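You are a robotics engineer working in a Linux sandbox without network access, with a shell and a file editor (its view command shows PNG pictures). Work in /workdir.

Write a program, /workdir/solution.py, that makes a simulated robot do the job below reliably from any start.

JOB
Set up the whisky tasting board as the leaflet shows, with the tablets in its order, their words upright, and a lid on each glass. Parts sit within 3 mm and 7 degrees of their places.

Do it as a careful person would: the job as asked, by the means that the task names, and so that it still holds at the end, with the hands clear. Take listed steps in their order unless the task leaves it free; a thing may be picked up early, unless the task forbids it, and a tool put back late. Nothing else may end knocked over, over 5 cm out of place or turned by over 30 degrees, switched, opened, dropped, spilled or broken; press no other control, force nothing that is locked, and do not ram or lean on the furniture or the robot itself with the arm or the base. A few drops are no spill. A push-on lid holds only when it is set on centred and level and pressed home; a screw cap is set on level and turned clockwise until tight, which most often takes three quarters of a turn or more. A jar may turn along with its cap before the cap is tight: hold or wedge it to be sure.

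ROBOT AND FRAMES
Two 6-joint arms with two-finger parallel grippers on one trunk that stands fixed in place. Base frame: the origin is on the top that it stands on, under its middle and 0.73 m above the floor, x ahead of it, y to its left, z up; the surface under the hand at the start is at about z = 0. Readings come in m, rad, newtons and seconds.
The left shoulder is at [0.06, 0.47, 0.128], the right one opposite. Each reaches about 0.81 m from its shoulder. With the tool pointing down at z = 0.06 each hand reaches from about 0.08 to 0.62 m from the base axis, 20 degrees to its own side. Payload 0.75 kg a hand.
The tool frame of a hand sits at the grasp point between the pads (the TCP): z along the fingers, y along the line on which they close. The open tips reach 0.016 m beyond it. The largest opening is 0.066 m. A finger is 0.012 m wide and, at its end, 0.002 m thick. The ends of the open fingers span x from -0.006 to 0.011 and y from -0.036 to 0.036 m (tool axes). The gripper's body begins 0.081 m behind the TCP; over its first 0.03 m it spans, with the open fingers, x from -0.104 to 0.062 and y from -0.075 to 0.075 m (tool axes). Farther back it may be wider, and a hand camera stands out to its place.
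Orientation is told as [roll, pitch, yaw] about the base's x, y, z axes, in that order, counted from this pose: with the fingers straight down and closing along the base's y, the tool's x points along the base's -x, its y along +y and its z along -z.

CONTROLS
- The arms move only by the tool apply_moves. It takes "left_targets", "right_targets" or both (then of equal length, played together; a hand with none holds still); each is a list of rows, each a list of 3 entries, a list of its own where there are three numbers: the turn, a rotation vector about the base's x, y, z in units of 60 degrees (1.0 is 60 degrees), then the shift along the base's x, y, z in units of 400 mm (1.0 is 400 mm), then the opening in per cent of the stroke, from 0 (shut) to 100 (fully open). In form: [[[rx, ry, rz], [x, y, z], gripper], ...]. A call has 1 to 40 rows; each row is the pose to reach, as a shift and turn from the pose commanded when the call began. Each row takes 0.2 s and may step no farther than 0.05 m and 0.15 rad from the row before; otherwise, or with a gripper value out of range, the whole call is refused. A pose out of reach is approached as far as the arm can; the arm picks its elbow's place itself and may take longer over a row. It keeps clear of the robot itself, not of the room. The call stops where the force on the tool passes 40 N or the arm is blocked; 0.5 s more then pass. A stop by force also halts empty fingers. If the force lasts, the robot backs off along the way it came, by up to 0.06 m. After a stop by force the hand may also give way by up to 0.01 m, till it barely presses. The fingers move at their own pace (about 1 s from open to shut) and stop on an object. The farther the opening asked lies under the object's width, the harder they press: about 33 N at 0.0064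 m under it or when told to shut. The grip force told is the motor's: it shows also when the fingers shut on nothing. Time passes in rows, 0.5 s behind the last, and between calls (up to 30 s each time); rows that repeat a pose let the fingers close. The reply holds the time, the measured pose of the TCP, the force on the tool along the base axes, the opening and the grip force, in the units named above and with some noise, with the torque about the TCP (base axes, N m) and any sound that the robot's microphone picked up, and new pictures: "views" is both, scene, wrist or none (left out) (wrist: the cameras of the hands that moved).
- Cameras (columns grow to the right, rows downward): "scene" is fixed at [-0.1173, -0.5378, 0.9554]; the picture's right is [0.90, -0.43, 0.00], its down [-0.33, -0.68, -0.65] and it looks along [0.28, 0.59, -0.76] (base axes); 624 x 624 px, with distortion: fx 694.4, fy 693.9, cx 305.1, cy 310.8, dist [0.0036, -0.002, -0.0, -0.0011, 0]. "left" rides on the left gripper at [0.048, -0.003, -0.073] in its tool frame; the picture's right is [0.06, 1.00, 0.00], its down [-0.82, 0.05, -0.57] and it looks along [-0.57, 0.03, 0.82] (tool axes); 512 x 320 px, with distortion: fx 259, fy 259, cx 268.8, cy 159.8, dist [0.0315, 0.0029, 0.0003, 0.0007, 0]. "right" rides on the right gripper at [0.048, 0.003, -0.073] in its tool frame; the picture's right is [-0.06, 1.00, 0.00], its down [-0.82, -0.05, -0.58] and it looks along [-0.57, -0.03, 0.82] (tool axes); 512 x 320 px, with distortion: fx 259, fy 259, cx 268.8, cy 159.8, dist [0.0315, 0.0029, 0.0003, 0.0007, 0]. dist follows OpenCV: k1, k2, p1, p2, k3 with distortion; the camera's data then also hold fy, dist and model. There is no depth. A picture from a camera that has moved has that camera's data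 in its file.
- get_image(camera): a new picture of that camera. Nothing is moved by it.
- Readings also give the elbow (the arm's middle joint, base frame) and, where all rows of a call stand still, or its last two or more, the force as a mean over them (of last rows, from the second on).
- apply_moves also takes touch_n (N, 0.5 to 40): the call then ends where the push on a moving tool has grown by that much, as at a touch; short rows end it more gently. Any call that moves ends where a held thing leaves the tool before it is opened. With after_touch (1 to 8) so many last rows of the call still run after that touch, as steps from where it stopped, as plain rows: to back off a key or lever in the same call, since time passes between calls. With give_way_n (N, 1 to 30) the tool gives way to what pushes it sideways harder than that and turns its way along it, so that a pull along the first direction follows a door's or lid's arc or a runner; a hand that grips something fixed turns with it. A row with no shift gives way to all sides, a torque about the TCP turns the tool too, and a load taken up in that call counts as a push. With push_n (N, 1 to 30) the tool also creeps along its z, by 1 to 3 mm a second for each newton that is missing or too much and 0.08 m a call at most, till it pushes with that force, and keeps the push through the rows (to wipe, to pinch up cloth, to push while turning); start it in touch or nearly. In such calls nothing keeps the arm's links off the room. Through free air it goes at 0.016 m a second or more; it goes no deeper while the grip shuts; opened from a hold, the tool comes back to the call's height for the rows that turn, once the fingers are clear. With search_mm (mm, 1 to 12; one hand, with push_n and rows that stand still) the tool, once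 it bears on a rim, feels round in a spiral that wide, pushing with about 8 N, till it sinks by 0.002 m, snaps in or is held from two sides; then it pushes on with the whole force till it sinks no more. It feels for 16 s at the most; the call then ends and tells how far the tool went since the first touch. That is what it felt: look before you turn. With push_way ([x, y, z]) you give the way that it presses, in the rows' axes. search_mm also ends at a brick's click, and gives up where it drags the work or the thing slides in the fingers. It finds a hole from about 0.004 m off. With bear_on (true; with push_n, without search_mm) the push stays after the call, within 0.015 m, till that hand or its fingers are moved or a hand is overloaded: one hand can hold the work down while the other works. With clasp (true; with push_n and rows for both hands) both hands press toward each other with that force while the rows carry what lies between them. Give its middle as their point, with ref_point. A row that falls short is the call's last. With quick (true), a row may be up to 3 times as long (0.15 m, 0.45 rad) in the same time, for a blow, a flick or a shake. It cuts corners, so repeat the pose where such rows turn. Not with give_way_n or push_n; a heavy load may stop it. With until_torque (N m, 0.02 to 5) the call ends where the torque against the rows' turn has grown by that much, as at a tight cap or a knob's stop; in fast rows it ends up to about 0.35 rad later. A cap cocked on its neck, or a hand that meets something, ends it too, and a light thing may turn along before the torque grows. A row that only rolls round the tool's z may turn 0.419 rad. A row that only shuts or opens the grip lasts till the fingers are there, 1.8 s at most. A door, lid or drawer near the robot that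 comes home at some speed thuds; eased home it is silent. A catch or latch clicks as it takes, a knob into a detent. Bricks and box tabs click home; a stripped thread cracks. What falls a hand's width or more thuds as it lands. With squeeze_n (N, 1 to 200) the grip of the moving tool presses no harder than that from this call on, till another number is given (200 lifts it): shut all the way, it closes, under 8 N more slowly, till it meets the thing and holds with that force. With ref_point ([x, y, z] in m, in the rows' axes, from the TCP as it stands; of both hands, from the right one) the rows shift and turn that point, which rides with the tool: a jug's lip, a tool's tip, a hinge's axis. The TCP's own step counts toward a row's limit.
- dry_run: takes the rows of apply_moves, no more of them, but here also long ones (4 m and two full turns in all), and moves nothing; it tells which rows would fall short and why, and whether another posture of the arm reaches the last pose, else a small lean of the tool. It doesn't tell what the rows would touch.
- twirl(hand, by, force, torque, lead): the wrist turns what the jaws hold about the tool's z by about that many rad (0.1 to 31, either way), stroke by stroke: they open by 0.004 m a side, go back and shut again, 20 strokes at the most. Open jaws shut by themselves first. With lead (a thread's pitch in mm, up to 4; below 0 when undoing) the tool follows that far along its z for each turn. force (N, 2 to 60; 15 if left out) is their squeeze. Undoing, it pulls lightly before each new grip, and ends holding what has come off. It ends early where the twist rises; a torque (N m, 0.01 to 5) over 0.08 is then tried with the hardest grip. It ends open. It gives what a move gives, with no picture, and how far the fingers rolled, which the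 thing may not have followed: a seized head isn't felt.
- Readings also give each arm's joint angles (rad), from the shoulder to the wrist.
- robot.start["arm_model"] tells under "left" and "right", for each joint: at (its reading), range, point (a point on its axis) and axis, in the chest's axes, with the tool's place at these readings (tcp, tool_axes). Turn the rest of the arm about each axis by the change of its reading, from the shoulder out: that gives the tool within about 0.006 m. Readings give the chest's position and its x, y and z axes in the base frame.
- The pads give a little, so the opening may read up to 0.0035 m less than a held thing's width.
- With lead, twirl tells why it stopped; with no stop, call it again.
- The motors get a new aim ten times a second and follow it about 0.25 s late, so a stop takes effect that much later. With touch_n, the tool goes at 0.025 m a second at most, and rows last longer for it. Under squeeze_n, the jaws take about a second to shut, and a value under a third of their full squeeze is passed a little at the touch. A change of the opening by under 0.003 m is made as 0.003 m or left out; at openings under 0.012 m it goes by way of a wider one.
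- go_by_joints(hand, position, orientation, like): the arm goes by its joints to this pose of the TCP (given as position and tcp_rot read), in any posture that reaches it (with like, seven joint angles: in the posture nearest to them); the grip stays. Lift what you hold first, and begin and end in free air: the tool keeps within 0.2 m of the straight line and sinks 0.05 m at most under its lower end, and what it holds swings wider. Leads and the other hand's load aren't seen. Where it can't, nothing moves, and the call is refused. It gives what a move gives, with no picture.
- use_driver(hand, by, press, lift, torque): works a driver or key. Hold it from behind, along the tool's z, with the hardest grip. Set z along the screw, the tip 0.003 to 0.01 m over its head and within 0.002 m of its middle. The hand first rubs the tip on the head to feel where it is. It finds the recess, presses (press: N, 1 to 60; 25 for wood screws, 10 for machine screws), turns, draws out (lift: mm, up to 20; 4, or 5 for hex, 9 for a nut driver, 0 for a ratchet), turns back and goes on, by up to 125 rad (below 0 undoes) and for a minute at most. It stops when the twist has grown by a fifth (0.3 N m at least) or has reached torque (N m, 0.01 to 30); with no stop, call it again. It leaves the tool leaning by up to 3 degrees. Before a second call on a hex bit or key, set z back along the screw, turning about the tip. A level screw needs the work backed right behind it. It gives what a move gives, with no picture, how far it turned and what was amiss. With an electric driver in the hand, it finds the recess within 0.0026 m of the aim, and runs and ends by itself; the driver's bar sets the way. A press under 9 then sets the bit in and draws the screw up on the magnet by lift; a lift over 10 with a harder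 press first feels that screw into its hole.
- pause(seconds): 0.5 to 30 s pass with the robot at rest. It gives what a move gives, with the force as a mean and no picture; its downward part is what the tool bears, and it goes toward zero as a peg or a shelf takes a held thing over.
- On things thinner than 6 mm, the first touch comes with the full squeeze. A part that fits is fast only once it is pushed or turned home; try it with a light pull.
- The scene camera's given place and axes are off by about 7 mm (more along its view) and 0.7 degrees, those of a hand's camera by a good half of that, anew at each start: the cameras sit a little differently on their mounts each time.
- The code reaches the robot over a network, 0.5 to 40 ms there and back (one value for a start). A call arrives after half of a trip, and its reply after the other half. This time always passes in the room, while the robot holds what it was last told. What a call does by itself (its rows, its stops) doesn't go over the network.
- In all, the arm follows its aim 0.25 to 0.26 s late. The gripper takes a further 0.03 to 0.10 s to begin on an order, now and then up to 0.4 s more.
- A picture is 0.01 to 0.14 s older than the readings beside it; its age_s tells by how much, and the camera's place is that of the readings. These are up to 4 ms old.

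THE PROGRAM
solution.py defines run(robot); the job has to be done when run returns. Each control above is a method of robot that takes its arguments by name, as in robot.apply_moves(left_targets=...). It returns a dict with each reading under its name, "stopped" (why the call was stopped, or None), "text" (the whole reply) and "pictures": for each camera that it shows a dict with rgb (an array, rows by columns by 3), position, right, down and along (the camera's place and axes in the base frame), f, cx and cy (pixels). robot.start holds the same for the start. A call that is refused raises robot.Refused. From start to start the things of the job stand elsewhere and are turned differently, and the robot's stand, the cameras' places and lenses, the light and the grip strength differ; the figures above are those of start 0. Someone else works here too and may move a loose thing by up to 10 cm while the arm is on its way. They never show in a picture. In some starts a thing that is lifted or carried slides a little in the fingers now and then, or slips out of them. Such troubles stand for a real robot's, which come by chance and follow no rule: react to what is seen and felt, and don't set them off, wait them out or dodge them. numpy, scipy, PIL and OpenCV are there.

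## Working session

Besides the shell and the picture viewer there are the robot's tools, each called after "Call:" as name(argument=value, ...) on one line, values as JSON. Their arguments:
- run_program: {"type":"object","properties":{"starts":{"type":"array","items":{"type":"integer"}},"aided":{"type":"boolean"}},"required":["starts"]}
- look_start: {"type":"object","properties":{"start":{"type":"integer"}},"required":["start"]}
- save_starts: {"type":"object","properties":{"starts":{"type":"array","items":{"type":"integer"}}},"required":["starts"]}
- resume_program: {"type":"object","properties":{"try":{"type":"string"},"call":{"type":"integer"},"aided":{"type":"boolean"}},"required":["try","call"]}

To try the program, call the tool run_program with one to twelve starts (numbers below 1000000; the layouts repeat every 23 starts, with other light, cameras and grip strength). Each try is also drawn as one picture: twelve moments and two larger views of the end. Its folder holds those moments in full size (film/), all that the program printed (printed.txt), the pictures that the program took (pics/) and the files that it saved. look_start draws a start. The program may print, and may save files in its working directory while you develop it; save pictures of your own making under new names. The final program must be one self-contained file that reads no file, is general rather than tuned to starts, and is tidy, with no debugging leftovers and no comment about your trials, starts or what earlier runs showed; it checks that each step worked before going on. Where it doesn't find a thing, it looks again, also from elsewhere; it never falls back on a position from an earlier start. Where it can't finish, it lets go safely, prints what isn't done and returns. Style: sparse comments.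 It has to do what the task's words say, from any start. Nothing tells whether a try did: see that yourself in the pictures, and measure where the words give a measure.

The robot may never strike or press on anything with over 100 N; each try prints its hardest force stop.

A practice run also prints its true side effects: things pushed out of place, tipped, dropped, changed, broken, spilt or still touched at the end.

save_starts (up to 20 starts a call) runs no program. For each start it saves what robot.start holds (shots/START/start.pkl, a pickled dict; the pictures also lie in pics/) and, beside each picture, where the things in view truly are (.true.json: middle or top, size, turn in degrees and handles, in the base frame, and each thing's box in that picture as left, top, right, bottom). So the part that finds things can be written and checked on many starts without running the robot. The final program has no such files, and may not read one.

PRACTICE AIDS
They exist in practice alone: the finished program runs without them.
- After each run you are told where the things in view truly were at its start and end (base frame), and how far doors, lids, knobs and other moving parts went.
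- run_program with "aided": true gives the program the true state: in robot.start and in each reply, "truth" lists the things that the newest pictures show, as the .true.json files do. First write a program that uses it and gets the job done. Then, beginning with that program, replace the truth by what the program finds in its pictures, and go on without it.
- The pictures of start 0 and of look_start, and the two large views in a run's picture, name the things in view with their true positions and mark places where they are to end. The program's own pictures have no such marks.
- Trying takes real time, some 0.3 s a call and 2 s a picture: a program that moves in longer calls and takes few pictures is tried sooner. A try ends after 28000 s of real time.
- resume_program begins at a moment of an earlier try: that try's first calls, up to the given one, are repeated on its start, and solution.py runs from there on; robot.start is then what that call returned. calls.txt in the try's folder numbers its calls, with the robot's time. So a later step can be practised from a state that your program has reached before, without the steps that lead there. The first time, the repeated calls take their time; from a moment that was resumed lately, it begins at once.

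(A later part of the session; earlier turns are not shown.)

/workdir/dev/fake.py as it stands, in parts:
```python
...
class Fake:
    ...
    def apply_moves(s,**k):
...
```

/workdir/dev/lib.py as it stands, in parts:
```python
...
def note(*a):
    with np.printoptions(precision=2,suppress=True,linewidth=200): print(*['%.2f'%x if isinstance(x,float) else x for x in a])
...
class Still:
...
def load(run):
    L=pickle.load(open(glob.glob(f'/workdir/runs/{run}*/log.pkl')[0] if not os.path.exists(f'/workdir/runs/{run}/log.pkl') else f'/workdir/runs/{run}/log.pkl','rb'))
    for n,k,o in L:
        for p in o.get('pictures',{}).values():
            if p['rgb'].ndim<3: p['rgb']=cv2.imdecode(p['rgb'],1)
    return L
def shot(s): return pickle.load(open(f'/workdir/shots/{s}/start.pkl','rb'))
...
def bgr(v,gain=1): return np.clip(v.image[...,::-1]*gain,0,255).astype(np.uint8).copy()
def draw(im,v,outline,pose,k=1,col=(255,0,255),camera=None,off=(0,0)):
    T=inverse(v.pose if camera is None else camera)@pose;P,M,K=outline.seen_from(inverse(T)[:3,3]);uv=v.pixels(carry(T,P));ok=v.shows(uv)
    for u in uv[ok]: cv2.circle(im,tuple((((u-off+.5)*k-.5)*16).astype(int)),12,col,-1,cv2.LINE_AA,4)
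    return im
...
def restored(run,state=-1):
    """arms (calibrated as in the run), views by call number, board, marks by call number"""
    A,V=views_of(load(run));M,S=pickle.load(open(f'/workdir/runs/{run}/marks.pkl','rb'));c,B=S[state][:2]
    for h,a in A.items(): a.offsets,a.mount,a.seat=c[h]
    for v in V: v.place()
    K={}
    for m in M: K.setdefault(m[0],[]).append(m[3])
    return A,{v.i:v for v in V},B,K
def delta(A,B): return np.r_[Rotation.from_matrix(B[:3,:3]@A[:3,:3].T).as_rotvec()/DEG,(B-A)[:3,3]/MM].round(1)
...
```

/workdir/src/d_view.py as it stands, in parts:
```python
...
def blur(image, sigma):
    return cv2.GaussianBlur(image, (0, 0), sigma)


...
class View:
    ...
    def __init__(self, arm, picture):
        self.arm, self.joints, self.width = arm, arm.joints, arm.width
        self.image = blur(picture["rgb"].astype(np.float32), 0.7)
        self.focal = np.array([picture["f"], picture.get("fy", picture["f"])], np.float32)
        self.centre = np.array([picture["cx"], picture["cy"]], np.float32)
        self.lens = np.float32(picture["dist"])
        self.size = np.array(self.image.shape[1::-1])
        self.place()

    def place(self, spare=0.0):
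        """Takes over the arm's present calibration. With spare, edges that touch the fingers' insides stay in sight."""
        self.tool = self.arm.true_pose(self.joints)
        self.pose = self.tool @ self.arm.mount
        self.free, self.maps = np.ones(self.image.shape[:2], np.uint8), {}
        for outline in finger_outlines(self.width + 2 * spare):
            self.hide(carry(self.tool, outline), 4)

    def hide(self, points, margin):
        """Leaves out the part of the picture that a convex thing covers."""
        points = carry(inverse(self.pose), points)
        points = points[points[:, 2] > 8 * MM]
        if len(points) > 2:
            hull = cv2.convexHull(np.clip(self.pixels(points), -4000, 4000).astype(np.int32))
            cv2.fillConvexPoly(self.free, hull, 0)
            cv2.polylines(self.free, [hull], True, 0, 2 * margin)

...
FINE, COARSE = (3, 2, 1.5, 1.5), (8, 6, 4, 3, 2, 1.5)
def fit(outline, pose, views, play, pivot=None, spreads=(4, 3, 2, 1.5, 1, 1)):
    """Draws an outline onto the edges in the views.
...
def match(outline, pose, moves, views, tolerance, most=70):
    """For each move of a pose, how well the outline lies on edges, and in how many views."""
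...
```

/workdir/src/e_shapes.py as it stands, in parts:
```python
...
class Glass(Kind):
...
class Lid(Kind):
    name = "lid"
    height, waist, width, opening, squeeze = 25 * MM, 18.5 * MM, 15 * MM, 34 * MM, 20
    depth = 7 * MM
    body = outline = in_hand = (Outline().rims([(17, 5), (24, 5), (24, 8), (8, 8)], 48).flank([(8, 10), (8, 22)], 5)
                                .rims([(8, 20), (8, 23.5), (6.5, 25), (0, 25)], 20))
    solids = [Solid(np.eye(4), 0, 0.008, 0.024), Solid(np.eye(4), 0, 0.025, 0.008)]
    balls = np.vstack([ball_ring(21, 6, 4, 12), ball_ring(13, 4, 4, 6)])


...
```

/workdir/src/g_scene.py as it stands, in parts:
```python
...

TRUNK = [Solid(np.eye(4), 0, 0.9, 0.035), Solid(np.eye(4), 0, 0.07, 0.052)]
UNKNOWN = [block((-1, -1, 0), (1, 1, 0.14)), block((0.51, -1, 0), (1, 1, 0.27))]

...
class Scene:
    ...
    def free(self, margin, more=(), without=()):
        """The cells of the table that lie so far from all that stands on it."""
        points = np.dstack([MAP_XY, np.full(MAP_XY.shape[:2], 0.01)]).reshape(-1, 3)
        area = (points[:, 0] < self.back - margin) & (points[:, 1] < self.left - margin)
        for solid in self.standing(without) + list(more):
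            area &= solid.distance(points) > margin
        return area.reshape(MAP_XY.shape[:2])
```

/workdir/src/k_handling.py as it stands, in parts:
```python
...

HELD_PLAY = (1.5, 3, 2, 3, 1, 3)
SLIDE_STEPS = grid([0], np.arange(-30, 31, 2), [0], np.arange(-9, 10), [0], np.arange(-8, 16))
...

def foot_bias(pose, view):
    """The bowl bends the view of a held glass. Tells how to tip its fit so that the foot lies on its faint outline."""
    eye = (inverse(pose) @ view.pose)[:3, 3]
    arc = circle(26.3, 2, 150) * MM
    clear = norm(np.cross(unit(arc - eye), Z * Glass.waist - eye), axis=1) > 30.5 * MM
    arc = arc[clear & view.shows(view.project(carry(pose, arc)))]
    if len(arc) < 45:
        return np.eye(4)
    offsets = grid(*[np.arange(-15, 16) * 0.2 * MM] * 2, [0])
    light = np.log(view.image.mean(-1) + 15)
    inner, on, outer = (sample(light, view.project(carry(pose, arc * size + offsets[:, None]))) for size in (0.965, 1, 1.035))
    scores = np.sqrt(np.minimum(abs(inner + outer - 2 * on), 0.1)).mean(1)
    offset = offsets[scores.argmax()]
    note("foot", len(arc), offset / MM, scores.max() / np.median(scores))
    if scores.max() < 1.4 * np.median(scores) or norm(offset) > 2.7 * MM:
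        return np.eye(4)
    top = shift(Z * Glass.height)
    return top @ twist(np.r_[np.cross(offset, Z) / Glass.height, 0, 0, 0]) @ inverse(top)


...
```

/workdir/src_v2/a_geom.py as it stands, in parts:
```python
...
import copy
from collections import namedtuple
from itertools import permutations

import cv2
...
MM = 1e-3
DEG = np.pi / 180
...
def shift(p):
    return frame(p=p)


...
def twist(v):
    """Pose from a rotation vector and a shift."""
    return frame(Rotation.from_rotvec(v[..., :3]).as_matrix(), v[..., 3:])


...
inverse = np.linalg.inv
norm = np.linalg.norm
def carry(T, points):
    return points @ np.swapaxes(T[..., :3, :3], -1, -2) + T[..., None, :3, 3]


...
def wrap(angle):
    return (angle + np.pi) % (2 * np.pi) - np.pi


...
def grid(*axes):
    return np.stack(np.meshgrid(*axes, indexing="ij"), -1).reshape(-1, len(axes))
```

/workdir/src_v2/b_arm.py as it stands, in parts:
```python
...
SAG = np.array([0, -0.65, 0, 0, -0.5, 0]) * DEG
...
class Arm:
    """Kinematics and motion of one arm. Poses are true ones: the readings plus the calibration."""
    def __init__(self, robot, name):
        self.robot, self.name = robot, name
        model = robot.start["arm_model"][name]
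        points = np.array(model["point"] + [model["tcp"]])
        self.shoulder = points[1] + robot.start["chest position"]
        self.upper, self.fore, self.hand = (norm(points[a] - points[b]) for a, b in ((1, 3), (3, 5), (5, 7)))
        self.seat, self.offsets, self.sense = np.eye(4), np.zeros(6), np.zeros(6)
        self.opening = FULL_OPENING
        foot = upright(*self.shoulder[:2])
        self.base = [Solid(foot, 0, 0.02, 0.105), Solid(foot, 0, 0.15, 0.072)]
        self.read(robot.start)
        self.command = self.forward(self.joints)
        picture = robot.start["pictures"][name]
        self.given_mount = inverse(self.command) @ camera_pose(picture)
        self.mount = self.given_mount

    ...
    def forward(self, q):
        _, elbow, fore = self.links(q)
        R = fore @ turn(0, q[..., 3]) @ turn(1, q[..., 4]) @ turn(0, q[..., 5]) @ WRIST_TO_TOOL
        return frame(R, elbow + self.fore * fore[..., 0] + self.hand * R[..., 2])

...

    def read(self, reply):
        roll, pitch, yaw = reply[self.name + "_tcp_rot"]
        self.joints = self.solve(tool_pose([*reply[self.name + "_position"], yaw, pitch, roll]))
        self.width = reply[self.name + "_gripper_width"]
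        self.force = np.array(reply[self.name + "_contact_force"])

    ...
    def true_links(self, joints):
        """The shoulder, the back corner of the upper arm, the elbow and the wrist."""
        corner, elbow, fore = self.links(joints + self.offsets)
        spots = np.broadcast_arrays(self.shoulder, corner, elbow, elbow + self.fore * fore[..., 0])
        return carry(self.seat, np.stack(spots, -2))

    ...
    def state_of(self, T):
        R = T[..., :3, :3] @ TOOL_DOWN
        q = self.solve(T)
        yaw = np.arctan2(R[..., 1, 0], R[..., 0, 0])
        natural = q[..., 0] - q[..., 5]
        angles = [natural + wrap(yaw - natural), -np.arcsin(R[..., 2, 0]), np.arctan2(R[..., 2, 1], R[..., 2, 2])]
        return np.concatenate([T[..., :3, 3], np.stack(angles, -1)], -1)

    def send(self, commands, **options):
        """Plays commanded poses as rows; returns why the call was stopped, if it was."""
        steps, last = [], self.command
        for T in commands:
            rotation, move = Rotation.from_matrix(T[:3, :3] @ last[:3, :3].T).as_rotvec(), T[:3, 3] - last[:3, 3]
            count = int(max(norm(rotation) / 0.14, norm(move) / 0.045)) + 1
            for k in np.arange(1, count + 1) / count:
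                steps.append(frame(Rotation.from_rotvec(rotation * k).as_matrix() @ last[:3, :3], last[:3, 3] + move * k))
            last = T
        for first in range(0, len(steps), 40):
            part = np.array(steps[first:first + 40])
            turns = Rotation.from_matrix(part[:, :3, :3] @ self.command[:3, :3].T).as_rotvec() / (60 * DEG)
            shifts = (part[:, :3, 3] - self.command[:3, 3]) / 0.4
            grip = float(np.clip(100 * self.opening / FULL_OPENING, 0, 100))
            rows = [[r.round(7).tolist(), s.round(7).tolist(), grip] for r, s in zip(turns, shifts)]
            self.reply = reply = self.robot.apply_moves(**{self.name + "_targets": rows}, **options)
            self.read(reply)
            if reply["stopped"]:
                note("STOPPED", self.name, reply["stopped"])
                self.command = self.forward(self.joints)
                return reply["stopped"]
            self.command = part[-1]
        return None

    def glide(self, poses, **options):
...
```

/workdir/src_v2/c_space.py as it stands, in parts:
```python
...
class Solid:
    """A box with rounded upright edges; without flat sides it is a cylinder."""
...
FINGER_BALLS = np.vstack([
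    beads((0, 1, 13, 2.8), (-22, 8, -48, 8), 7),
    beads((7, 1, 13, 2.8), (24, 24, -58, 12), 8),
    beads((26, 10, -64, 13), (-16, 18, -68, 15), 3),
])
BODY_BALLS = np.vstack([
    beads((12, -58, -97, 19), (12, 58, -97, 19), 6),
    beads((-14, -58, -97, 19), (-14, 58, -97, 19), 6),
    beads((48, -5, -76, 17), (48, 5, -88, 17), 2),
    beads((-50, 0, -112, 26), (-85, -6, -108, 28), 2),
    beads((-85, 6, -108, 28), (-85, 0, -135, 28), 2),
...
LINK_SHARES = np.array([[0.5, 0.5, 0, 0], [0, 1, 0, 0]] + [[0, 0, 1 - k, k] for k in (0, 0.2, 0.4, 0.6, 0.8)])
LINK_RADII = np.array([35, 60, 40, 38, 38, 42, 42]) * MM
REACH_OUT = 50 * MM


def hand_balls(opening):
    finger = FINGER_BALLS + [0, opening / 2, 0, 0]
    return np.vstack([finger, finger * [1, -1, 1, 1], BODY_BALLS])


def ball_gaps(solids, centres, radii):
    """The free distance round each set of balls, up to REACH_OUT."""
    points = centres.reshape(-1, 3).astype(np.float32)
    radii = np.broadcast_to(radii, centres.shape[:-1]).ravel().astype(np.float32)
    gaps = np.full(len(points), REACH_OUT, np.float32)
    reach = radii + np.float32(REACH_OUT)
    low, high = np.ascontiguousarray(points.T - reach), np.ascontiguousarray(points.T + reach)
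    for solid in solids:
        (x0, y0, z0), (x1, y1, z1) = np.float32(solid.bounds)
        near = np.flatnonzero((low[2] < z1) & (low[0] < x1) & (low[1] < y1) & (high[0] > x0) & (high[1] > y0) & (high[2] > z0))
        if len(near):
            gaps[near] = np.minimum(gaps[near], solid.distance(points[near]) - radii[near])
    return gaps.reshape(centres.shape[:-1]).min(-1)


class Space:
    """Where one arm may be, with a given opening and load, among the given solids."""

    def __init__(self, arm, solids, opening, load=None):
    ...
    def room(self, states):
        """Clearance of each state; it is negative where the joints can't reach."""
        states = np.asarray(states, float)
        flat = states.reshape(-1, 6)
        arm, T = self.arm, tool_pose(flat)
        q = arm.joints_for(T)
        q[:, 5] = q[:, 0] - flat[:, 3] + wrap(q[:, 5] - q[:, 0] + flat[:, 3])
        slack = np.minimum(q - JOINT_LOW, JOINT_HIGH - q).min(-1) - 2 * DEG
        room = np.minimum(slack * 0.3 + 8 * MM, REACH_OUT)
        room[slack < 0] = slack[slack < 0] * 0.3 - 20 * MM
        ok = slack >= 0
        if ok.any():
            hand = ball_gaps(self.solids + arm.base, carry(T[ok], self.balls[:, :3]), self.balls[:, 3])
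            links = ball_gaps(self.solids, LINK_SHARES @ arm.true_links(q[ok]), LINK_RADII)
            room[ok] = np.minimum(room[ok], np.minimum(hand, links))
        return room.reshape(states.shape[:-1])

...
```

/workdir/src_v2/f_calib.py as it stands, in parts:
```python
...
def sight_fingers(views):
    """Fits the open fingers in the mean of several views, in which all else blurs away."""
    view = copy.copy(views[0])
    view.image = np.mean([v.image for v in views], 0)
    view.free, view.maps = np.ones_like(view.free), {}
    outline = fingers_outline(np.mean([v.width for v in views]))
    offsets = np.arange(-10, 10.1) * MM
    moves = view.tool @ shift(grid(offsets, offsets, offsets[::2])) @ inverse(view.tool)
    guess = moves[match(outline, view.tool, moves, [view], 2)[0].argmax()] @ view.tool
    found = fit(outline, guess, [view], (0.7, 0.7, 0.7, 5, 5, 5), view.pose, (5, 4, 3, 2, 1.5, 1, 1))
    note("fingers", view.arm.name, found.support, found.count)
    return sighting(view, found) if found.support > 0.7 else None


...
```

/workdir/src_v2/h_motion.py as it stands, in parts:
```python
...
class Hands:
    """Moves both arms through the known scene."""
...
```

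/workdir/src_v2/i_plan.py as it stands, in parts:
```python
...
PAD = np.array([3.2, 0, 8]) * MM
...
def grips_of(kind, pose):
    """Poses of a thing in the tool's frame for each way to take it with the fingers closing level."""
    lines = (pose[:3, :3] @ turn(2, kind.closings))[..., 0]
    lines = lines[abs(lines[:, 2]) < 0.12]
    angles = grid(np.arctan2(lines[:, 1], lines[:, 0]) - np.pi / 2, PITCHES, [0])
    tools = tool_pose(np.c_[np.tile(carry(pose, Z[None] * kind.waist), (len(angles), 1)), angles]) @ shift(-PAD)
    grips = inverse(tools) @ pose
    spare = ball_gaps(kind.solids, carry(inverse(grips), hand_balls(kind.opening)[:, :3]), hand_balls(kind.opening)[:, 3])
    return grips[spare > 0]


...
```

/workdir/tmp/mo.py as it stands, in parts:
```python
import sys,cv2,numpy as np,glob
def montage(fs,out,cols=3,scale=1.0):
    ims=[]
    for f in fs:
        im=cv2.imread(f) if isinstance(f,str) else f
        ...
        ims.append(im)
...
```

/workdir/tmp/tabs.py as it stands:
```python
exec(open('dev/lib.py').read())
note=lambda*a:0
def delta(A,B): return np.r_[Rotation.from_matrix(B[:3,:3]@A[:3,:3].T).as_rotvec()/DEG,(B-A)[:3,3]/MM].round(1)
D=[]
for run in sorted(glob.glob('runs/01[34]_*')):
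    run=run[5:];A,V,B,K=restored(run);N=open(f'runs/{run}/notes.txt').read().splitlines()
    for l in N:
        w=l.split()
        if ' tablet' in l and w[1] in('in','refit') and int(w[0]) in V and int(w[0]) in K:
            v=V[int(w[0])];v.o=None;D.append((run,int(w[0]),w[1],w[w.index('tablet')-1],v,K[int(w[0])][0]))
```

```bash
cd /workdir && rm -rf src_v3 && cp -r src src_v3 && python3 - <<'E'
import re
def sub(f,a,b,n=1):
    s=open('src/'+f).read();assert s.count(a)>=1,(f,a);assert n!=1 or s.count(a)==1,(f,a,s.count(a));open('src/'+f,'w').write(s.replace(a,b))
sub('b_arm.py','''        self.read(robot.start)
        self.command = self.forward(self.joints)
''','''        self.core = Solid(foot, -0.1, 0.046)
        self.failures = []
        self.read(robot.start)
        self.command, self.adrift = self.forward(self.joints), True
''')
sub('b_arm.py','''    def read(self, reply):
        roll, pitch, yaw = reply[self.name + "_tcp_rot"]
''','''    def read(self, reply):
        self.reply = reply
        roll, pitch, yaw = reply[self.name + "_tcp_rot"]
''')
sub('b_arm.py','''    def send(self, commands, **options):
        """Plays commanded poses as rows; returns why the call was stopped, if it was."""
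''','''    def anchor(self):
        """Rows count from the commanded pose, which is not told. Where it is in doubt, this sets it anew."""
        if self.adrift:
            command = self.forward(self.joints + SAG)
            x, y, z, yaw, pitch, roll = self.state_of(command).tolist()
            with suppress(self.robot.Refused):
                self.read(self.robot.go_by_joints(hand=self.name, position=[x, y, z], orientation=[roll, pitch, wrap(yaw)],
                                                  like=self.reply[self.name + "_joint angles"]))
                self.command, self.adrift = command, bool(self.reply["stopped"])
            note("anchor", self.name, self.adrift, delta(command, self.forward(self.joints)))

    def send(self, commands, **options):
        """Plays commanded poses as rows; tells whether they were stopped or fell short."""
''')
sub('b_arm.py','''            self.reply = reply = self.robot.apply_moves(**{self.name + "_targets": rows}, **options)
            self.read(reply)
            if reply["stopped"]:
                note("STOPPED", self.name, reply["stopped"])
                self.command = self.forward(self.joints)
                return reply["stopped"]
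            self.command = part[-1]
        return None
''','''            self.read(self.robot.apply_moves(**{self.name + "_targets": rows}, **options))
            if self.reply["stopped"] or any("out of reach" in key for key in self.reply):
                note("STOPPED", self.name, self.reply["stopped"], [value for key, value in self.reply.items() if "out of reach" in key])
                self.command, self.adrift = self.forward(self.joints), True
                return True
            self.command = part[-1]
        return False
''')
sub('a_geom.py','from collections import namedtuple\n','from collections import namedtuple\nfrom contextlib import suppress\n')
sub('c_space.py','''REACH_OUT = 50 * MM


def hand_balls(opening):
    finger = FINGER_BALLS + [0, opening / 2, 0, 0]
    return np.vstack([finger, finger * [1, -1, 1, 1], BODY_BALLS])
''','''REACH_OUT = 50 * MM
TRUNK = [Solid(np.eye(4), 0, 0.9, 0.035), Solid(np.eye(4), 0, 0.07, 0.052)]
# The robot, going by its readings, keeps these balls of the hand off the axis of the arm's foot.
WARY_BALLS = np.array([(-1, 39, -65, 154), (58, 11, -112, 118), (-3, 34, -7, 136)]) * MM


def mirrored(balls):
    return np.vstack([balls, balls * [1, -1, 1, 1]])


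def hand_balls(opening):
    return np.vstack([mirrored(FINGER_BALLS + [0, opening / 2, 0, 0]), BODY_BALLS])
''')
sub('c_space.py','''    return gaps.reshape(centres.shape[:-1]).min(-1)
''','''    return gaps.reshape(centres.shape[:-1]).min(-1)


def gaps_at(solids, poses, balls):
    return ball_gaps(solids, carry(poses, balls[:, :3]), balls[:, 3])
''')
sub('c_space.py','''            hand = ball_gaps(self.solids + arm.base, carry(T[ok], self.balls[:, :3]), self.balls[:, 3])
            links = ball_gaps(self.solids, LINK_SHARES @ arm.true_links(q[ok]), LINK_RADII)
            room[ok] = np.minimum(room[ok], np.minimum(hand, links))
''','''            read = arm.forward(q[ok])
            room[ok] = np.min([room[ok], gaps_at(self.solids + arm.base, T[ok], self.balls),
                               ball_gaps(self.solids, LINK_SHARES @ arm.true_links(q[ok]), LINK_RADII),
                               gaps_at([arm.core], read, mirrored(WARY_BALLS)), gaps_at(TRUNK, read, BODY_BALLS) - 4 * MM], 0)
''')
sub('g_scene.py','''TRUNK = [Solid(np.eye(4), 0, 0.9, 0.035), Solid(np.eye(4), 0, 0.07, 0.052)]
''','')
sub('i_plan.py','''    spare = ball_gaps(kind.solids, carry(inverse(grips), hand_balls(kind.opening)[:, :3]), hand_balls(kind.opening)[:, 3])
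    return grips[spare > 0]
''','''    return grips[gaps_at(kind.solids, inverse(grips), hand_balls(kind.opening)) > 0]
''')
sub('e_shapes.py','25 * MM, 18.5 * MM,','25 * MM, 20 * MM,')
sub('e_shapes.py','Solid(np.eye(4), 0, 0.008, 0.024)','Solid(np.eye(4), 0, 0.0092, 0.024)')
E
cat > tmp/n3.py <<'E'
exec(open('dev/lib.py').read())
g=grips_of(Lid,np.eye(4));a=Arm(Still(shot(0)),'left');T=inverse(g);print(sorted(set((np.arccos(-T[:,2,2])/DEG*np.sign(T[:,2,0])).round())))
import re
D=pickle.load(open('runs/016_start59/dry.pkl','rb'));H=Hands(Still(shot(13)))
for arm in H.arms:
    S=[];y=[]
    for n,s,room,t,_ in D:
        if n==arm.name and ('every' in t or re.search(r"short: row 3 \(row 3: the arm would meet",t)): S.append(s);y.append('every' not in t)
    y=np.array(y);r=Space(arm,TRUNK,.05).room(np.array(S))/MM;print(arm.name,y.sum(),(~y).sum(),np.sort(r[y])[-8:],np.sort(r[~y])[:8],(r[~y]<1.5).mean())
E
python3 tmp/n3.py
```

```text
[np.float64(-48.0), np.float64(-40.0), np.float64(-30.0), np.float64(-20.0), np.float64(-10.0), np.float64(0.0), np.float64(10.0), np.float64(20.0), np.float64(30.0), np.float64(40.0), np.float64(48.0)]
left 394 217 [-2.03 -1.71 -1.52 -0.34  0.29  0.78  1.6   2.17] [-17.82 -14.17 -12.67 -11.89 -10.64 -10.3  -10.19  -9.82] 0.43317972350230416
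right 21 226 [-0.15  0.13  0.49  0.58  1.51  1.6   1.84 13.35] [-9.67 -9.43 -9.15 -9.09 -9.05 -9.01 -8.64 -8.38] 0.2920353982300885
```

```bash
cd /workdir && grep -n "^2[3-6][0-9] " runs/015_start63/notes.txt | grep -v step | cut -c1-170; cat tmp/t7.py; python3 dev/show.py 015_start63 236 241 249 257 265 -c 3 -s 1.2
```

```text
209:238 refit glass [0.75, 0.75] 51 [-0.1 -0.   0.   0.4 -0.4  1.4] 
210:238 in tool [ 0.1  0.8 -0.3  1.1 -0.1 -4. ]
211:239 gripped 55.40 18.80 [-0.7 -0.3 -0.3 -0.6 -0.3 -2.7]
212:241   slid? 0.13 69 0.28 105 [ 16.4  10.1   0.2 -16.1  26.   -9.2]
213:241 in hand glass 0.35 105 [ 15.4   9.8   0.3 -15.2  23.9  -9.1] 55.60 
214:243   slid? 0.32 105 0.32 105 [ 0.  0. -0. -0.  0. -0.]
215:243 in hand glass 0.42 105 [-0.4 -0.3 -0.   0.5 -0.9 -0.1] 55.60 
216:243 board [1.0, 1.0] 15 [-0.  -0.  -0.1 -0.1 -0.   0. ] 
221:249   slid? 0.25 105 0.26 106 [ 1.2  0.5  0.  -0.7  1.6  0. ]
222:249 in hand glass 0.34 105 [ 0.3 -0.5 -0.1  1.9 -1.9 -2.4] 53.60 
223:249 board [1.0, 1.0] 15 [ 0.  -0.   0.   0.1  0.  -0. ] 
230:257   slid? 0.22 106 0.31 101 [-12.7  -9.3   0.4  15.4 -18.9  -1.9]
231:257 in hand glass 0.42 101 [-13.4  -9.2   0.4  16.6 -22.1  -2.3] 53.60 
232:257 DOWN 9.33 3.78 [-13.6  -9.5   0.2  17.7 -22.2   7. ] [-2.2 -0.3  1.7]
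233:259   slid? 0.33 98 0.32 108 [  2.8  -1.   -0.    6.8  -6.3 -10.2]
234:259 in hand glass 0.40 98 [-0.3  0.   0.   0.4 -0.6 -0.4] 53.60 
235:259 board [1.0, 1.0] 24 [0.  0.  0.  0.5 0.  0. ] 
240:265   slid? 0.27 96 0.42 100 [ 2.9  1.5 -0.1 -2.1  4.1  6.7]
241:265 in hand glass 0.53 100 [ 2.4  1.5 -0.  -2.   3.6  6.7] 53.60 
242:265 board [0.95, 0.95] 19 [-0.   0.   0.   0.3 -0.1  0.1] 
exec(open('tmp/tabs.py').read())
rng=np.random.default_rng(0)
for run,i,what,t,v,pose in D:
    if what=='in':
        f=fit_held(Tablet.in_hand,pose,v);G1=inverse(v.tool)@f.pose
        for _ in range(3):
            s=rng.choice([.2,.5,1]);d=np.array([0,rng.uniform(-15,15)*DEG,0,rng.uniform(-4,4)*MM,0,rng.uniform(-8,3)*MM])*s
            p0=v.tool@shift(PAD)@twist(d)@shift(-PAD)@G1
            g=fit_held(Tablet.in_hand,p0,v);e=norm((g.pose-f.pose)[:2,3])/MM
            if e>1: print(run[9:],i,'%.1f  %.2f %.2f | %d %d'%(e,f.closeness,g.closeness,f.count,g.count),delta(f.pose,p0)[[1,3,5]],delta(f.pose,g.pose))
```

View /workdir/tmp/a.png

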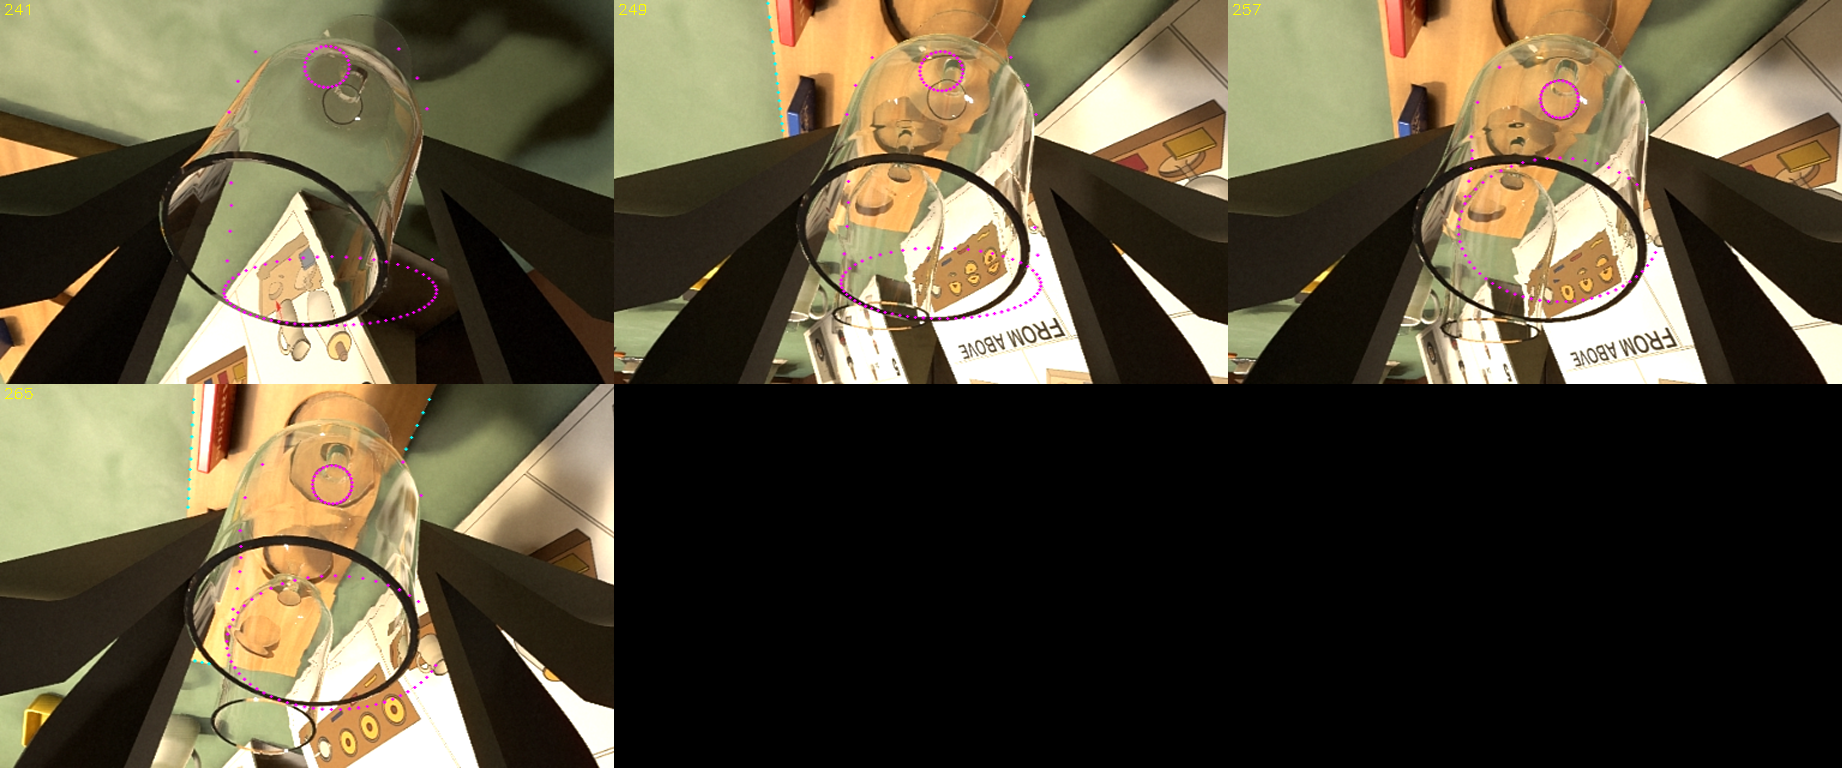

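```bash
cd /workdir && cat > tmp/g3.py <<'E'
exec(open('dev/lib.py').read())
import re
def held_views(runs,name):
    D=[]
    for run in runs:
        A,V,B,K=restored(run,0)
        for l in open(f'runs/{run}/notes.txt'):
            w=l.split()
            if w[1:3]==['in','hand'] and name in l: D.append((run,int(w[0]),V[int(w[0])],K[int(w[0])][0]))
    return D
E
cat > tmp/g4.py <<'E'
exec(open('tmp/g3.py').read())
note=lambda*a:0
D=held_views(['015_start63','015_start55','015_start57','015_start61'],'glass')
print(len(D))
STEPS=grid(np.arange(-30,31,3),np.arange(-36,37,3),[0],[-3,0,3],[0],np.arange(-6,16,3))
MOVES=shift(PAD)@twist(STEPS*np.repeat([DEG,MM],3))@shift(-PAD)
def wide(outline,pose,view,k=3):
    view=copy.copy(view);view.place(3*MM);s=copy.copy(view)
    s.image=blur(cv2.resize(view.image,None,fx=1/k,fy=1/k,interpolation=cv2.INTER_AREA),.6);s.focal,s.centre,s.size=view.focal/k,(view.centre+.5)/k-.5,np.array(s.image.shape[1::-1]);s.free=view.free[::k,::k][:s.image.shape[0],:s.image.shape[1]];s.maps={}
    pivot,moves=view.tool@shift(PAD),view.tool@MOVES@inverse(view.tool)
    total,sight=match(outline,pose,moves,[s],2);scores=total/(sight+.05);out=[]
    for _ in range(8):
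        pick=scores.argmax();scores[norm((STEPS-STEPS[pick])*[.5,.5,0,1,0,1],axis=1)<4]=0
        out.append(fit(outline,moves[pick]@pose,[view],(3,3,2,3,1,3),pivot,COARSE))
    return max(out,key=lambda f:f.closeness*min(f.count/60,1))
ims=[];G=None;rng=np.random.default_rng(0)
for run,i,v,pose in D:
    if run.endswith('63') and 240<i<400:
        if G is None: G=inverse(restored(run,0)[1][238].tool)@restored(run,0)[3][238][0]
        t=time.time();f=wide(Glass.in_hand,v.tool@G,v);print(i,'%.2f %.2f %d'%(f.support,f.closeness,f.count),delta(G,inverse(v.tool)@f.pose),time.time()-t)
        if len(ims)<6: ims.append(draw(bgr(v,1.2),v,Glass.in_hand,f.pose))
    else:
        for _ in range(2):
            d=np.array([rng.uniform(-25,25)*DEG,rng.uniform(-25,25)*DEG,0,rng.uniform(-2,2)*MM,0,rng.uniform(-8,3)*MM])
            p0=v.tool@shift(PAD)@twist(d)@shift(-PAD)@inverse(v.tool)@pose
            f=wide(Glass.in_hand,p0,v);e=norm((f.pose-pose)[:3,3])/MM;g=fit(Glass.in_hand,pose,[v],HELD_PLAY,v.tool@shift(PAD),FINE)
            print('  ',run[9:],i,'%.1f %.2f/%.2f %d'%(e,f.closeness,g.closeness,f.count),end='')
        print()
montage(ims,'tmp/a.png',3)
E
python3 tmp/g4.py
```

```text
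82
   63 201 0.0 0.74/0.75 76   63 201 35.3 0.24/0.75 67
   63 203 0.0 0.74/0.76 76   63 203 0.1 0.74/0.76 76
   63 209 0.0 0.73/0.77 76   63 209 0.0 0.74/0.77 76
   63 223 0.0 0.75/0.78 77   63 223 0.0 0.75/0.78 77
241 0.92 0.79 87 [-12.8   0.2  -0.1   0.4  17.   13.3] 0.14240479469299316
243 0.92 0.77 87 [-12.8   0.2   0.1   0.3  17.   13.4] 0.14624977111816406
249 0.84 0.75 91 [-6.6  0.9  0.   1.6  8.8 16.3] 0.13448667526245117
257 0.89 0.78 91 [-6.   0.8  0.   1.4  7.9 16.2] 0.12512898445129395
259 0.88 0.75 91 [-6.1  0.3  0.   0.8  8.  16.2] 0.14550018310546875
265 0.92 0.83 91 [-6.   0.3 -0.   0.7  7.9 16.2] 0.13361525535583496
277 0.91 0.80 91 [-5.9  1.1  0.   1.8  7.6 16.2] 0.13430428504943848
279 0.93 0.82 91 [-5.9  1.1  0.   1.9  7.7 16.1] 0.13325238227844238
291 0.93 0.81 91 [-5.8  1.   0.   1.6  7.6 16.3] 0.1294243335723877
309 0.86 0.78 93 [-5.7  1.7  0.   2.6  7.5 16.2] 0.1353321075439453
311 0.93 0.80 91 [-5.8  0.3 -0.   0.8  7.6 16.2] 0.13979792594909668
317 0.95 0.82 91 [-5.8  0.3  0.   0.7  7.7 16.3] 0.14033865928649902
327 0.95 0.80 92 [-5.7  0.7  0.   1.2  7.5 16.3] 0.14307570457458496
329 0.92 0.79 91 [-5.7  0.9  0.   1.7  7.5 16.2] 0.12803196907043457
335 0.95 0.83 91 [-5.7  0.8  0.   1.4  7.4 16.2] 0.12968206405639648
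348 0.93 0.76 93 [-5.6  1.4  0.   2.2  7.4 16.2] 0.1414780616760254
350 0.90 0.78 92 [-5.7  1.1  0.   1.9  7.4 16.1] 0.13283967971801758
357 0.91 0.81 92 [-5.7  1.1  0.   1.7  7.4 16.2] 0.14058756828308105
367 0.89 0.76 93 [-5.5  3.1 -0.   4.5  7.1 16.1] 0.14356160163879395
370 0.87 0.72 93 [-5.5  3.2  0.1  4.6  7.1 16.1] 0.14704513549804688
378 0.87 0.74 93 [-5.5  3.2  0.   4.8  7.2 16.1] 0.1495494842529297
384 0.92 0.77 94 [-5.3  4.6  0.   6.7  6.9 16. ] 0.1440739631652832
   63 412 0.0 0.69/0.71 74   63 412 3.3 0.40/0.71 63
   63 414 0.0 0.72/0.74 74   63 414 0.1 0.72/0.74 74
   63 424 0.0 0.76/0.79 75   63 424 0.0 0.76/0.79 75
   63 442 35.7 0.27/0.76 106   63 442 0.0 0.71/0.76 75
   63 459 0.0 0.50/0.52 107   63 459 0.0 0.50/0.52 107
   63 461 12.5 0.35/0.44 77   63 461 30.1 0.33/0.44 80
   63 469 0.0 0.55/0.54 105   63 469 3.3 0.40/0.54 109
   63 482 4.7 0.40/0.58 91   63 482 4.2 0.39/0.58 105
   55 190 40.8 0.30/0.79 105   55 190 0.0 0.77/0.79 92
   55 192 0.0 0.79/0.80 93   55 192 4.3 0.37/0.80 104
   55 203 0.0 0.71/0.71 94   55 203 0.1 0.71/0.71 93
   55 217 0.0 0.76/0.77 94   55 217 0.0 0.76/0.77 94
   55 231 24.6 0.27/0.43 74   55 231 23.6 0.30/0.43 78
   55 233 2.5 0.52/0.37 106   55 233 5.4 0.61/0.37 81
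   55 239 1.8 0.49/0.55 106   55 239 0.1 0.50/0.55 106
   55 245 1.7 0.53/0.40 82   55 245 2.2 0.52/0.40 78
   55 259 0.0 0.73/0.74 90   55 259 0.0 0.73/0.74 89
   55 261 0.0 0.77/0.79 89   55 261 0.0 0.77/0.79 89
   55 271 0.0 0.77/0.79 90   55 271 0.0 0.77/0.79 90
   55 287 0.0 0.74/0.77 90   55 287 0.0 0.73/0.77 90
   55 302 23.8 0.20/0.51 107   55 302 32.6 0.21/0.51 106
   55 304 2.8 0.41/0.36 109   55 304 2.9 0.42/0.36 109
   55 313 3.6 0.40/0.34 110   55 313 3.8 0.39/0.34 110
   55 319 3.4 0.40/0.37 111   55 319 28.5 0.40/0.37 110
   55 337 0.0 0.75/0.78 92   55 337 0.0 0.75/0.78 92
   55 339 0.0 0.82/0.85 92   55 339 0.0 0.83/0.85 92
   55 345 0.0 0.81/0.86 92   55 345 0.0 0.82/0.86 92
   55 359 34.1 0.24/0.86 82   55 359 30.4 0.34/0.86 82
   57 209 0.0 0.74/0.78 102   57 209 0.0 0.75/0.78 102
   57 211 0.0 0.73/0.77 101   57 211 0.0 0.73/0.77 101
   57 215 0.0 0.69/0.72 101   57 215 0.0 0.68/0.72 101
   57 230 0.2 0.55/0.56 102   57 230 0.0 0.55/0.56 102
   57 246 0.0 0.73/0.74 100   57 246 0.0 0.73/0.74 99
   57 248 0.0 0.67/0.66 100   57 248 0.0 0.66/0.66 100
   57 253 0.0 0.75/0.75 100   57 253 0.0 0.75/0.75 99
   57 268 0.1 0.71/0.72 80   57 268 0.1 0.71/0.72 79
   57 283 0.2 0.36/0.37 103   57 283 0.2 0.36/0.37 103
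   57 285 0.0 0.43/0.44 102   57 285 0.0 0.44/0.44 102
   57 296 0.1 0.39/0.38 102   57 296 31.7 0.34/0.38 111
   57 304 0.1 0.38/0.37 103   57 304 21.4 0.29/0.37 104
   57 318 0.0 0.68/0.70 99   57 318 49.3 0.24/0.70 62
   57 320 0.0 0.67/0.69 99   57 320 0.0 0.67/0.69 99
   57 325 0.1 0.71/0.73 99   57 325 0.0 0.72/0.73 99
   57 337 0.0 0.71/0.71 101   57 337 0.1 0.70/0.71 101
   61 197 33.8 0.45/0.72 105   61 197 0.0 0.73/0.72 96
   61 199 34.7 0.48/0.76 72   61 199 0.1 0.74/0.76 96
   61 204 65.5 0.24/0.75 76   61 204 0.0 0.75/0.75 97
   61 221 0.0 0.68/0.69 97   61 221 0.0 0.68/0.69 97
   61 239 25.1 0.24/0.64 71   61 239 0.0 0.65/0.64 103
   61 241 0.0 0.60/0.60 102   61 241 0.0 0.60/0.60 102
   61 248 0.0 0.65/0.65 102   61 248 0.0 0.65/0.65 102
   61 261 0.0 0.65/0.67 101   61 261 0.0 0.66/0.67 101
   61 275 0.0 0.83/0.86 80   61 275 0.0 0.83/0.86 80
   61 277 0.0 0.77/0.78 80   61 277 0.0 0.77/0.78 80
   61 283 0.0 0.78/0.79 80   61 283 0.0 0.77/0.79 80
   61 296 0.0 0.78/0.77 78   61 296 0.0 0.77/0.77 80
```

View /workdir/tmp/a.png

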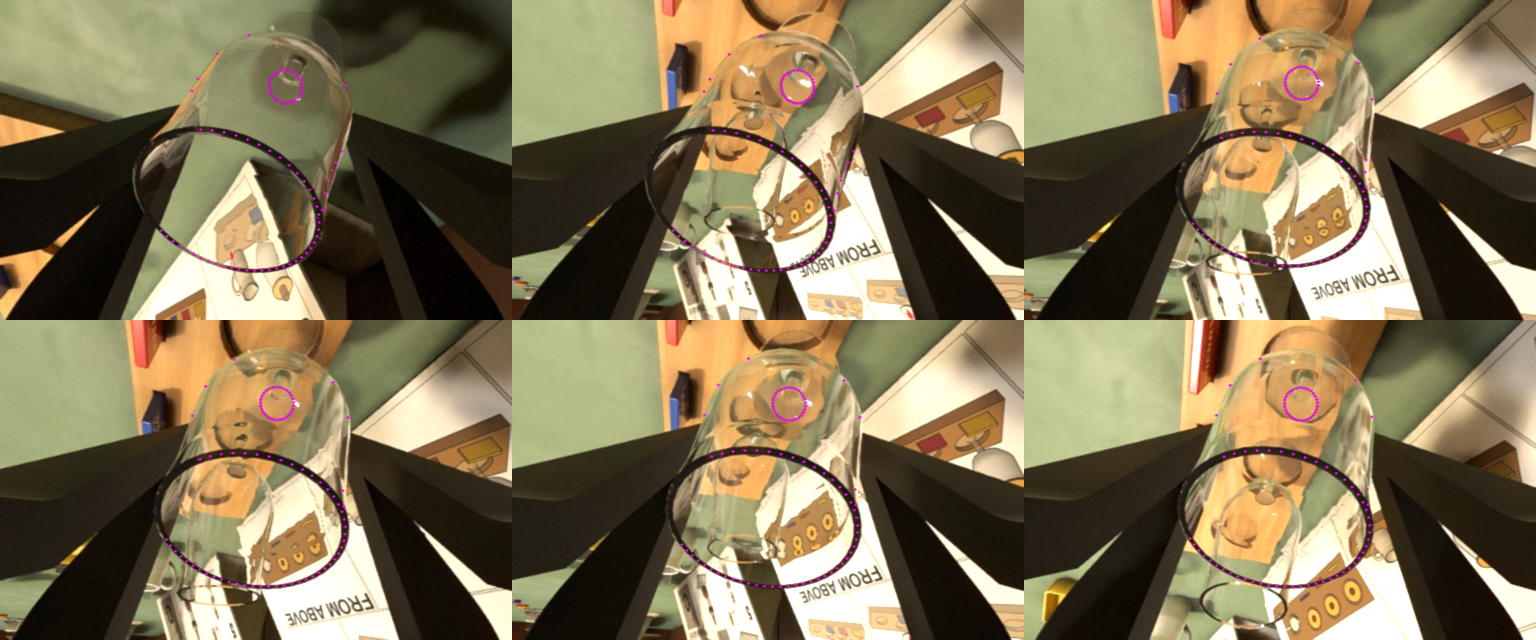

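```bash
cd /workdir && python3 - <<'E'
def sub(f,a,b,n=1):
    s=open('src/'+f).read();assert s.count(a)>=1,(f,a);assert n!=1 or s.count(a)==1,(f,a,s.count(a));open('src/'+f,'w').write(s.replace(a,b))
s=open('src/k_handling.py').read()
a=s.index('HELD_PLAY =');b=s.index('def foot_bias')
s=s[:a]+'''HELD_PLAY = (2, 3, 2, 3, 1, 3)
# Searches for a thing that has slid: how much the picture is shrunk, the turns and shifts tried, and the fit's spreads.
SLIDES = [(1, grid([0], np.arange(-30, 31, 2), [0], np.arange(-9, 10), [0], np.arange(-8, 16)), FINE),
          (3, grid(np.arange(-27, 28, 3), np.arange(-36, 37, 3), [0], np.arange(-6, 7, 3), [0], np.arange(-6, 19, 3)), COARSE)]

Hold = namedtuple("Hold", "arm thing origin")


def fit_held(outline, pose, view):
    """Fits a thing between the fingers, where it was or where it may have slid to."""
    view = view.copy(spare=3 * MM)
    pivot = view.tool @ shift(PAD)
    best = fit(outline, pose, [view], HELD_PLAY, pivot, FINE)
    for shrink, steps, spreads in SLIDES:
        moves = pivot @ twist(steps * np.repeat([DEG, MM], 3)) @ inverse(pivot)
        total, sight = match(outline, pose, moves, [view.copy(shrink, 3 * MM)], 2)
        scores, slid = total / (sight + 0.1 * shrink - 0.05), []
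        for _ in range(6 + 2 * shrink):
            pick = scores.argmax()
            scores[norm((steps - steps[pick]) * [0.5, 0.5, 0, 1, 0, 1], axis=1) < 2.5 + shrink / 2] = 0
            slid.append(fit(outline, moves[pick] @ pose, [view], HELD_PLAY, pivot, spreads))
        merits = [found.closeness * min(found.count / max(0.85 * best.count, 1), 1) for found in slid]
        note("  slid?", best.closeness, best.count, max(merits), slid[np.argmax(merits)].count, delta(best.pose, slid[np.argmax(merits)].pose))
        if max(merits) > best.closeness + 0.02 + 0.03 * shrink:
            best = slid[np.argmax(merits)]
        if best.closeness > 0.6:
            break
    return best


'''+s[b:]
open('src/k_handling.py','w').write(s)
sub('d_view.py','''    def hide(self, points, margin):''','''    def copy(self, shrink=1, spare=0.0):
        """The same view with nothing but the fingers left out, its picture so many times smaller."""
        view = copy.copy(self)
        view.image = cv2.resize(self.image, None, fx=1 / shrink, fy=1 / shrink, interpolation=cv2.INTER_AREA)
        view.focal, view.centre = self.focal / shrink, (self.centre + 0.5) / shrink - 0.5
        view.place(spare)
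        return view

    def hide(self, points, margin):''')
sub('d_view.py','''        self.size = np.array(self.image.shape[1::-1])
        self.place()''','''        self.place()''')
sub('d_view.py','''        self.free, self.maps = np.ones(self.image.shape[:2], np.uint8), {}
''','''        self.size, self.free, self.maps = np.array(self.image.shape[1::-1]), np.ones(self.image.shape[:2], np.uint8), {}
''')
sub('f_calib.py','''    view = copy.copy(views[0])
    view.image = np.mean([v.image for v in views], 0)
    view.free, view.maps = np.ones_like(view.free), {}
''','''    view = views[0].copy()
    view.image, view.free = np.mean([v.image for v in views], 0), np.ones_like(view.free)
''')
E
cat > tmp/g5.py <<'E'
exec(open('tmp/g3.py').read())
note=lambda*a:0
rng=np.random.default_rng(0);runs=['015_start%d'%k for k in(55,57,60,61,63,64)]
for name,kind in(('glass',Glass),('lid',Lid),('tablet',Tablet),('jug',Jug)):
    D=held_views(runs,name);bad=0;n=0;t0=time.time()
    for run,i,v,pose in D:
        f=fit_held(kind.in_hand,pose,v);e=norm((f.pose-pose)[:3,3])/MM;g=fit(kind.in_hand,pose,[v.copy(spare=3*MM)],HELD_PLAY,v.tool@shift(PAD),FINE)
        if e>1.5 and not(run.endswith('63') and 240<i<400): print(name,run[9:],i,'moved %.1f %.2f<-%.2f %d<-%d'%(e,f.closeness,g.closeness,f.count,g.count),delta(pose,f.pose))
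        if f.closeness>.55 and rng.random()<.6:
            d=np.array([rng.uniform(-20,20)*DEG*(kind is Glass),rng.uniform(-20,20)*DEG,0,rng.uniform(-3,3)*MM,0,rng.uniform(-13,3)*MM*(.5 if kind is Lid else 1)])
            p0=v.tool@shift(PAD)@twist(d)@shift(-PAD)@inverse(v.tool)@f.pose;h=fit_held(kind.in_hand,p0,v);n+=1
            if norm((h.pose-f.pose)[:3,3])>2*MM: bad+=1;print('    miss',run[9:],i,'%.2f/%.2f'%(h.closeness,f.closeness),(d/np.repeat([DEG,MM],3)).round(),delta(f.pose,h.pose))
    print(name,len(D),'missed',bad,'of',n,time.time()-t0)
E
python3 tmp/g5.py
```

```text
glass 55 233 moved 1.8 0.50<-0.39 106<-76 [-2.8  2.2  0.  -0.6 -0.8 -1.5]
    miss 55 339 0.24/0.82 [20. 19.  0.  1.  0. -3.] [  5.1  27.   -0.2 -34.6   7.6  11.9]
    miss 60 277 0.45/0.89 [ 15.  19.   0.   3.   0. -11.] [ 1.4  1.3  1.6 -1.   0.9 -5.1]
    miss 63 412 0.19/0.70 [ 17.  11.   0.   2.   0. -11.] [-15.8   9.9  -2.4 -11.1 -21.8  18.8]
    miss 63 414 0.24/0.71 [-17.  15.   0.   1.   0.  -5.] [22.5 -1.9  0.3  2.2 29.7 11.3]
    miss 64 251 0.34/0.61 [-3. 15.  0. -2.  0. -2.] [11.7  7.7  0.1 -5.   7.7  0.8]
glass 64 259 moved 1.6 0.62<-0.44 80<-78 [-1.6  1.2 -0.8 -0.8 -1.3 -0.4]
glass 64 274 moved 1.5 0.58<-0.40 79<-74 [-1.1  1.5 -0.9 -0.9 -1.1 -0.5]
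    miss 64 323 0.18/0.76 [19. 19.  0.  0.  0. -1.] [  8.9  25.3  -0.1 -32.9  11.5   9.7]
glass 110 missed 6 of 51 41.02545690536499
    miss 55 407 0.72/0.76 [-0.  8.  0.  0.  0.  0.] [12.   6.8 -0.1 -0.8  2.2 -2.5]
    miss 55 440 0.77/0.81 [-0. 15.  0.  0.  0. -3.] [12.8  6.  -0.3 -0.8  2.7 -1.7]
    miss 57 426 0.75/0.84 [ -0. -19.   0.   0.   0.  -5.] [-3.  -2.   0.1  0.4 -0.6 -1.9]
lid 60 364 moved 4.0 0.80<-0.68 49<-47 [-4.4  3.1  0.  -1.7 -0.9  3.5]
    miss 60 364 0.75/0.80 [-0. 13.  0.  1.  0.  0.] [-6.8  5.3 -0.1 -0.7 -0.9 -3.9]
lid 60 372 moved 6.1 0.82<-0.66 46<-53 [ 9.5 -7.6  0.1  1.1  1.3  5.9]
    miss 60 435 0.74/0.72 [  0. -13.   0.   1.   0.   1.] [-0.3 -0.   0.1  0.8  1.9 -2.5]
    miss 61 312 0.72/0.77 [ 0.  8.  0.  1.  0. -1.] [ 8.6  3.6 -0.  -0.4  1.8 -1.1]
    miss 63 568 0.73/0.75 [  0. -17.   0.   2.   0.   1.] [ 2.   1.6 -0.  -0.3 -0.5 -2.3]
lid 64 388 moved 3.1 0.77<-0.70 47<-51 [ 3.6 -0.2 -0.  -0.1  1.8  2.6]
    miss 64 429 0.80/0.79 [ -0. -12.   0.  -0.   0.  -2.] [-3.8  0.9  0.  -0.4 -1.4  2.7]
lid 84 missed 8 of 48 17.42801284790039
    miss 60 81 0.82/0.92 [ -0. -10.   0.   1.   0.  -5.] [ 1.8  1.8  0.6 -2.   1.7  1.6]
    miss 60 165 0.84/0.92 [-0. 19.  0. -3.  0. -0.] [ 0.5  7.   0.4 -5.   0.5  1.5]
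    miss 61 83 0.80/0.84 [ -0. -19.   0.   1.   0.  -9.] [ -0.  -24.1  -0.1  17.7   0.    4.1]
    miss 63 125 0.88/0.85 [0. 9. 0. 2. 0. 2.] [-0.  -6.7 -0.8  1.2  0.2 -2.4]
    miss 63 162 0.87/0.83 [-0.  5.  0. -1.  0. -7.] [-0.1  2.1 -0.  -0.4  0.  -2.4]
tablet 64 192 moved 12.2 0.82<-0.76 64<-68 [  3.8 -17.3   0.4  10.9   2.4   4.8]
    miss 64 222 0.88/0.89 [-0. 20.  0.  3.  0. -8.] [ 0.9  2.3  0.5  1.4 -0.8 -5.4]
tablet 56 missed 6 of 35 12.191671371459961
    miss 63 625 0.58/0.72 [ -0. -13.   0.   2.   0. -13.] [-0.8  0.4  1.9  1.1  3.7 -0.8]
jug 28 missed 1 of 15 6.6237952709198
```

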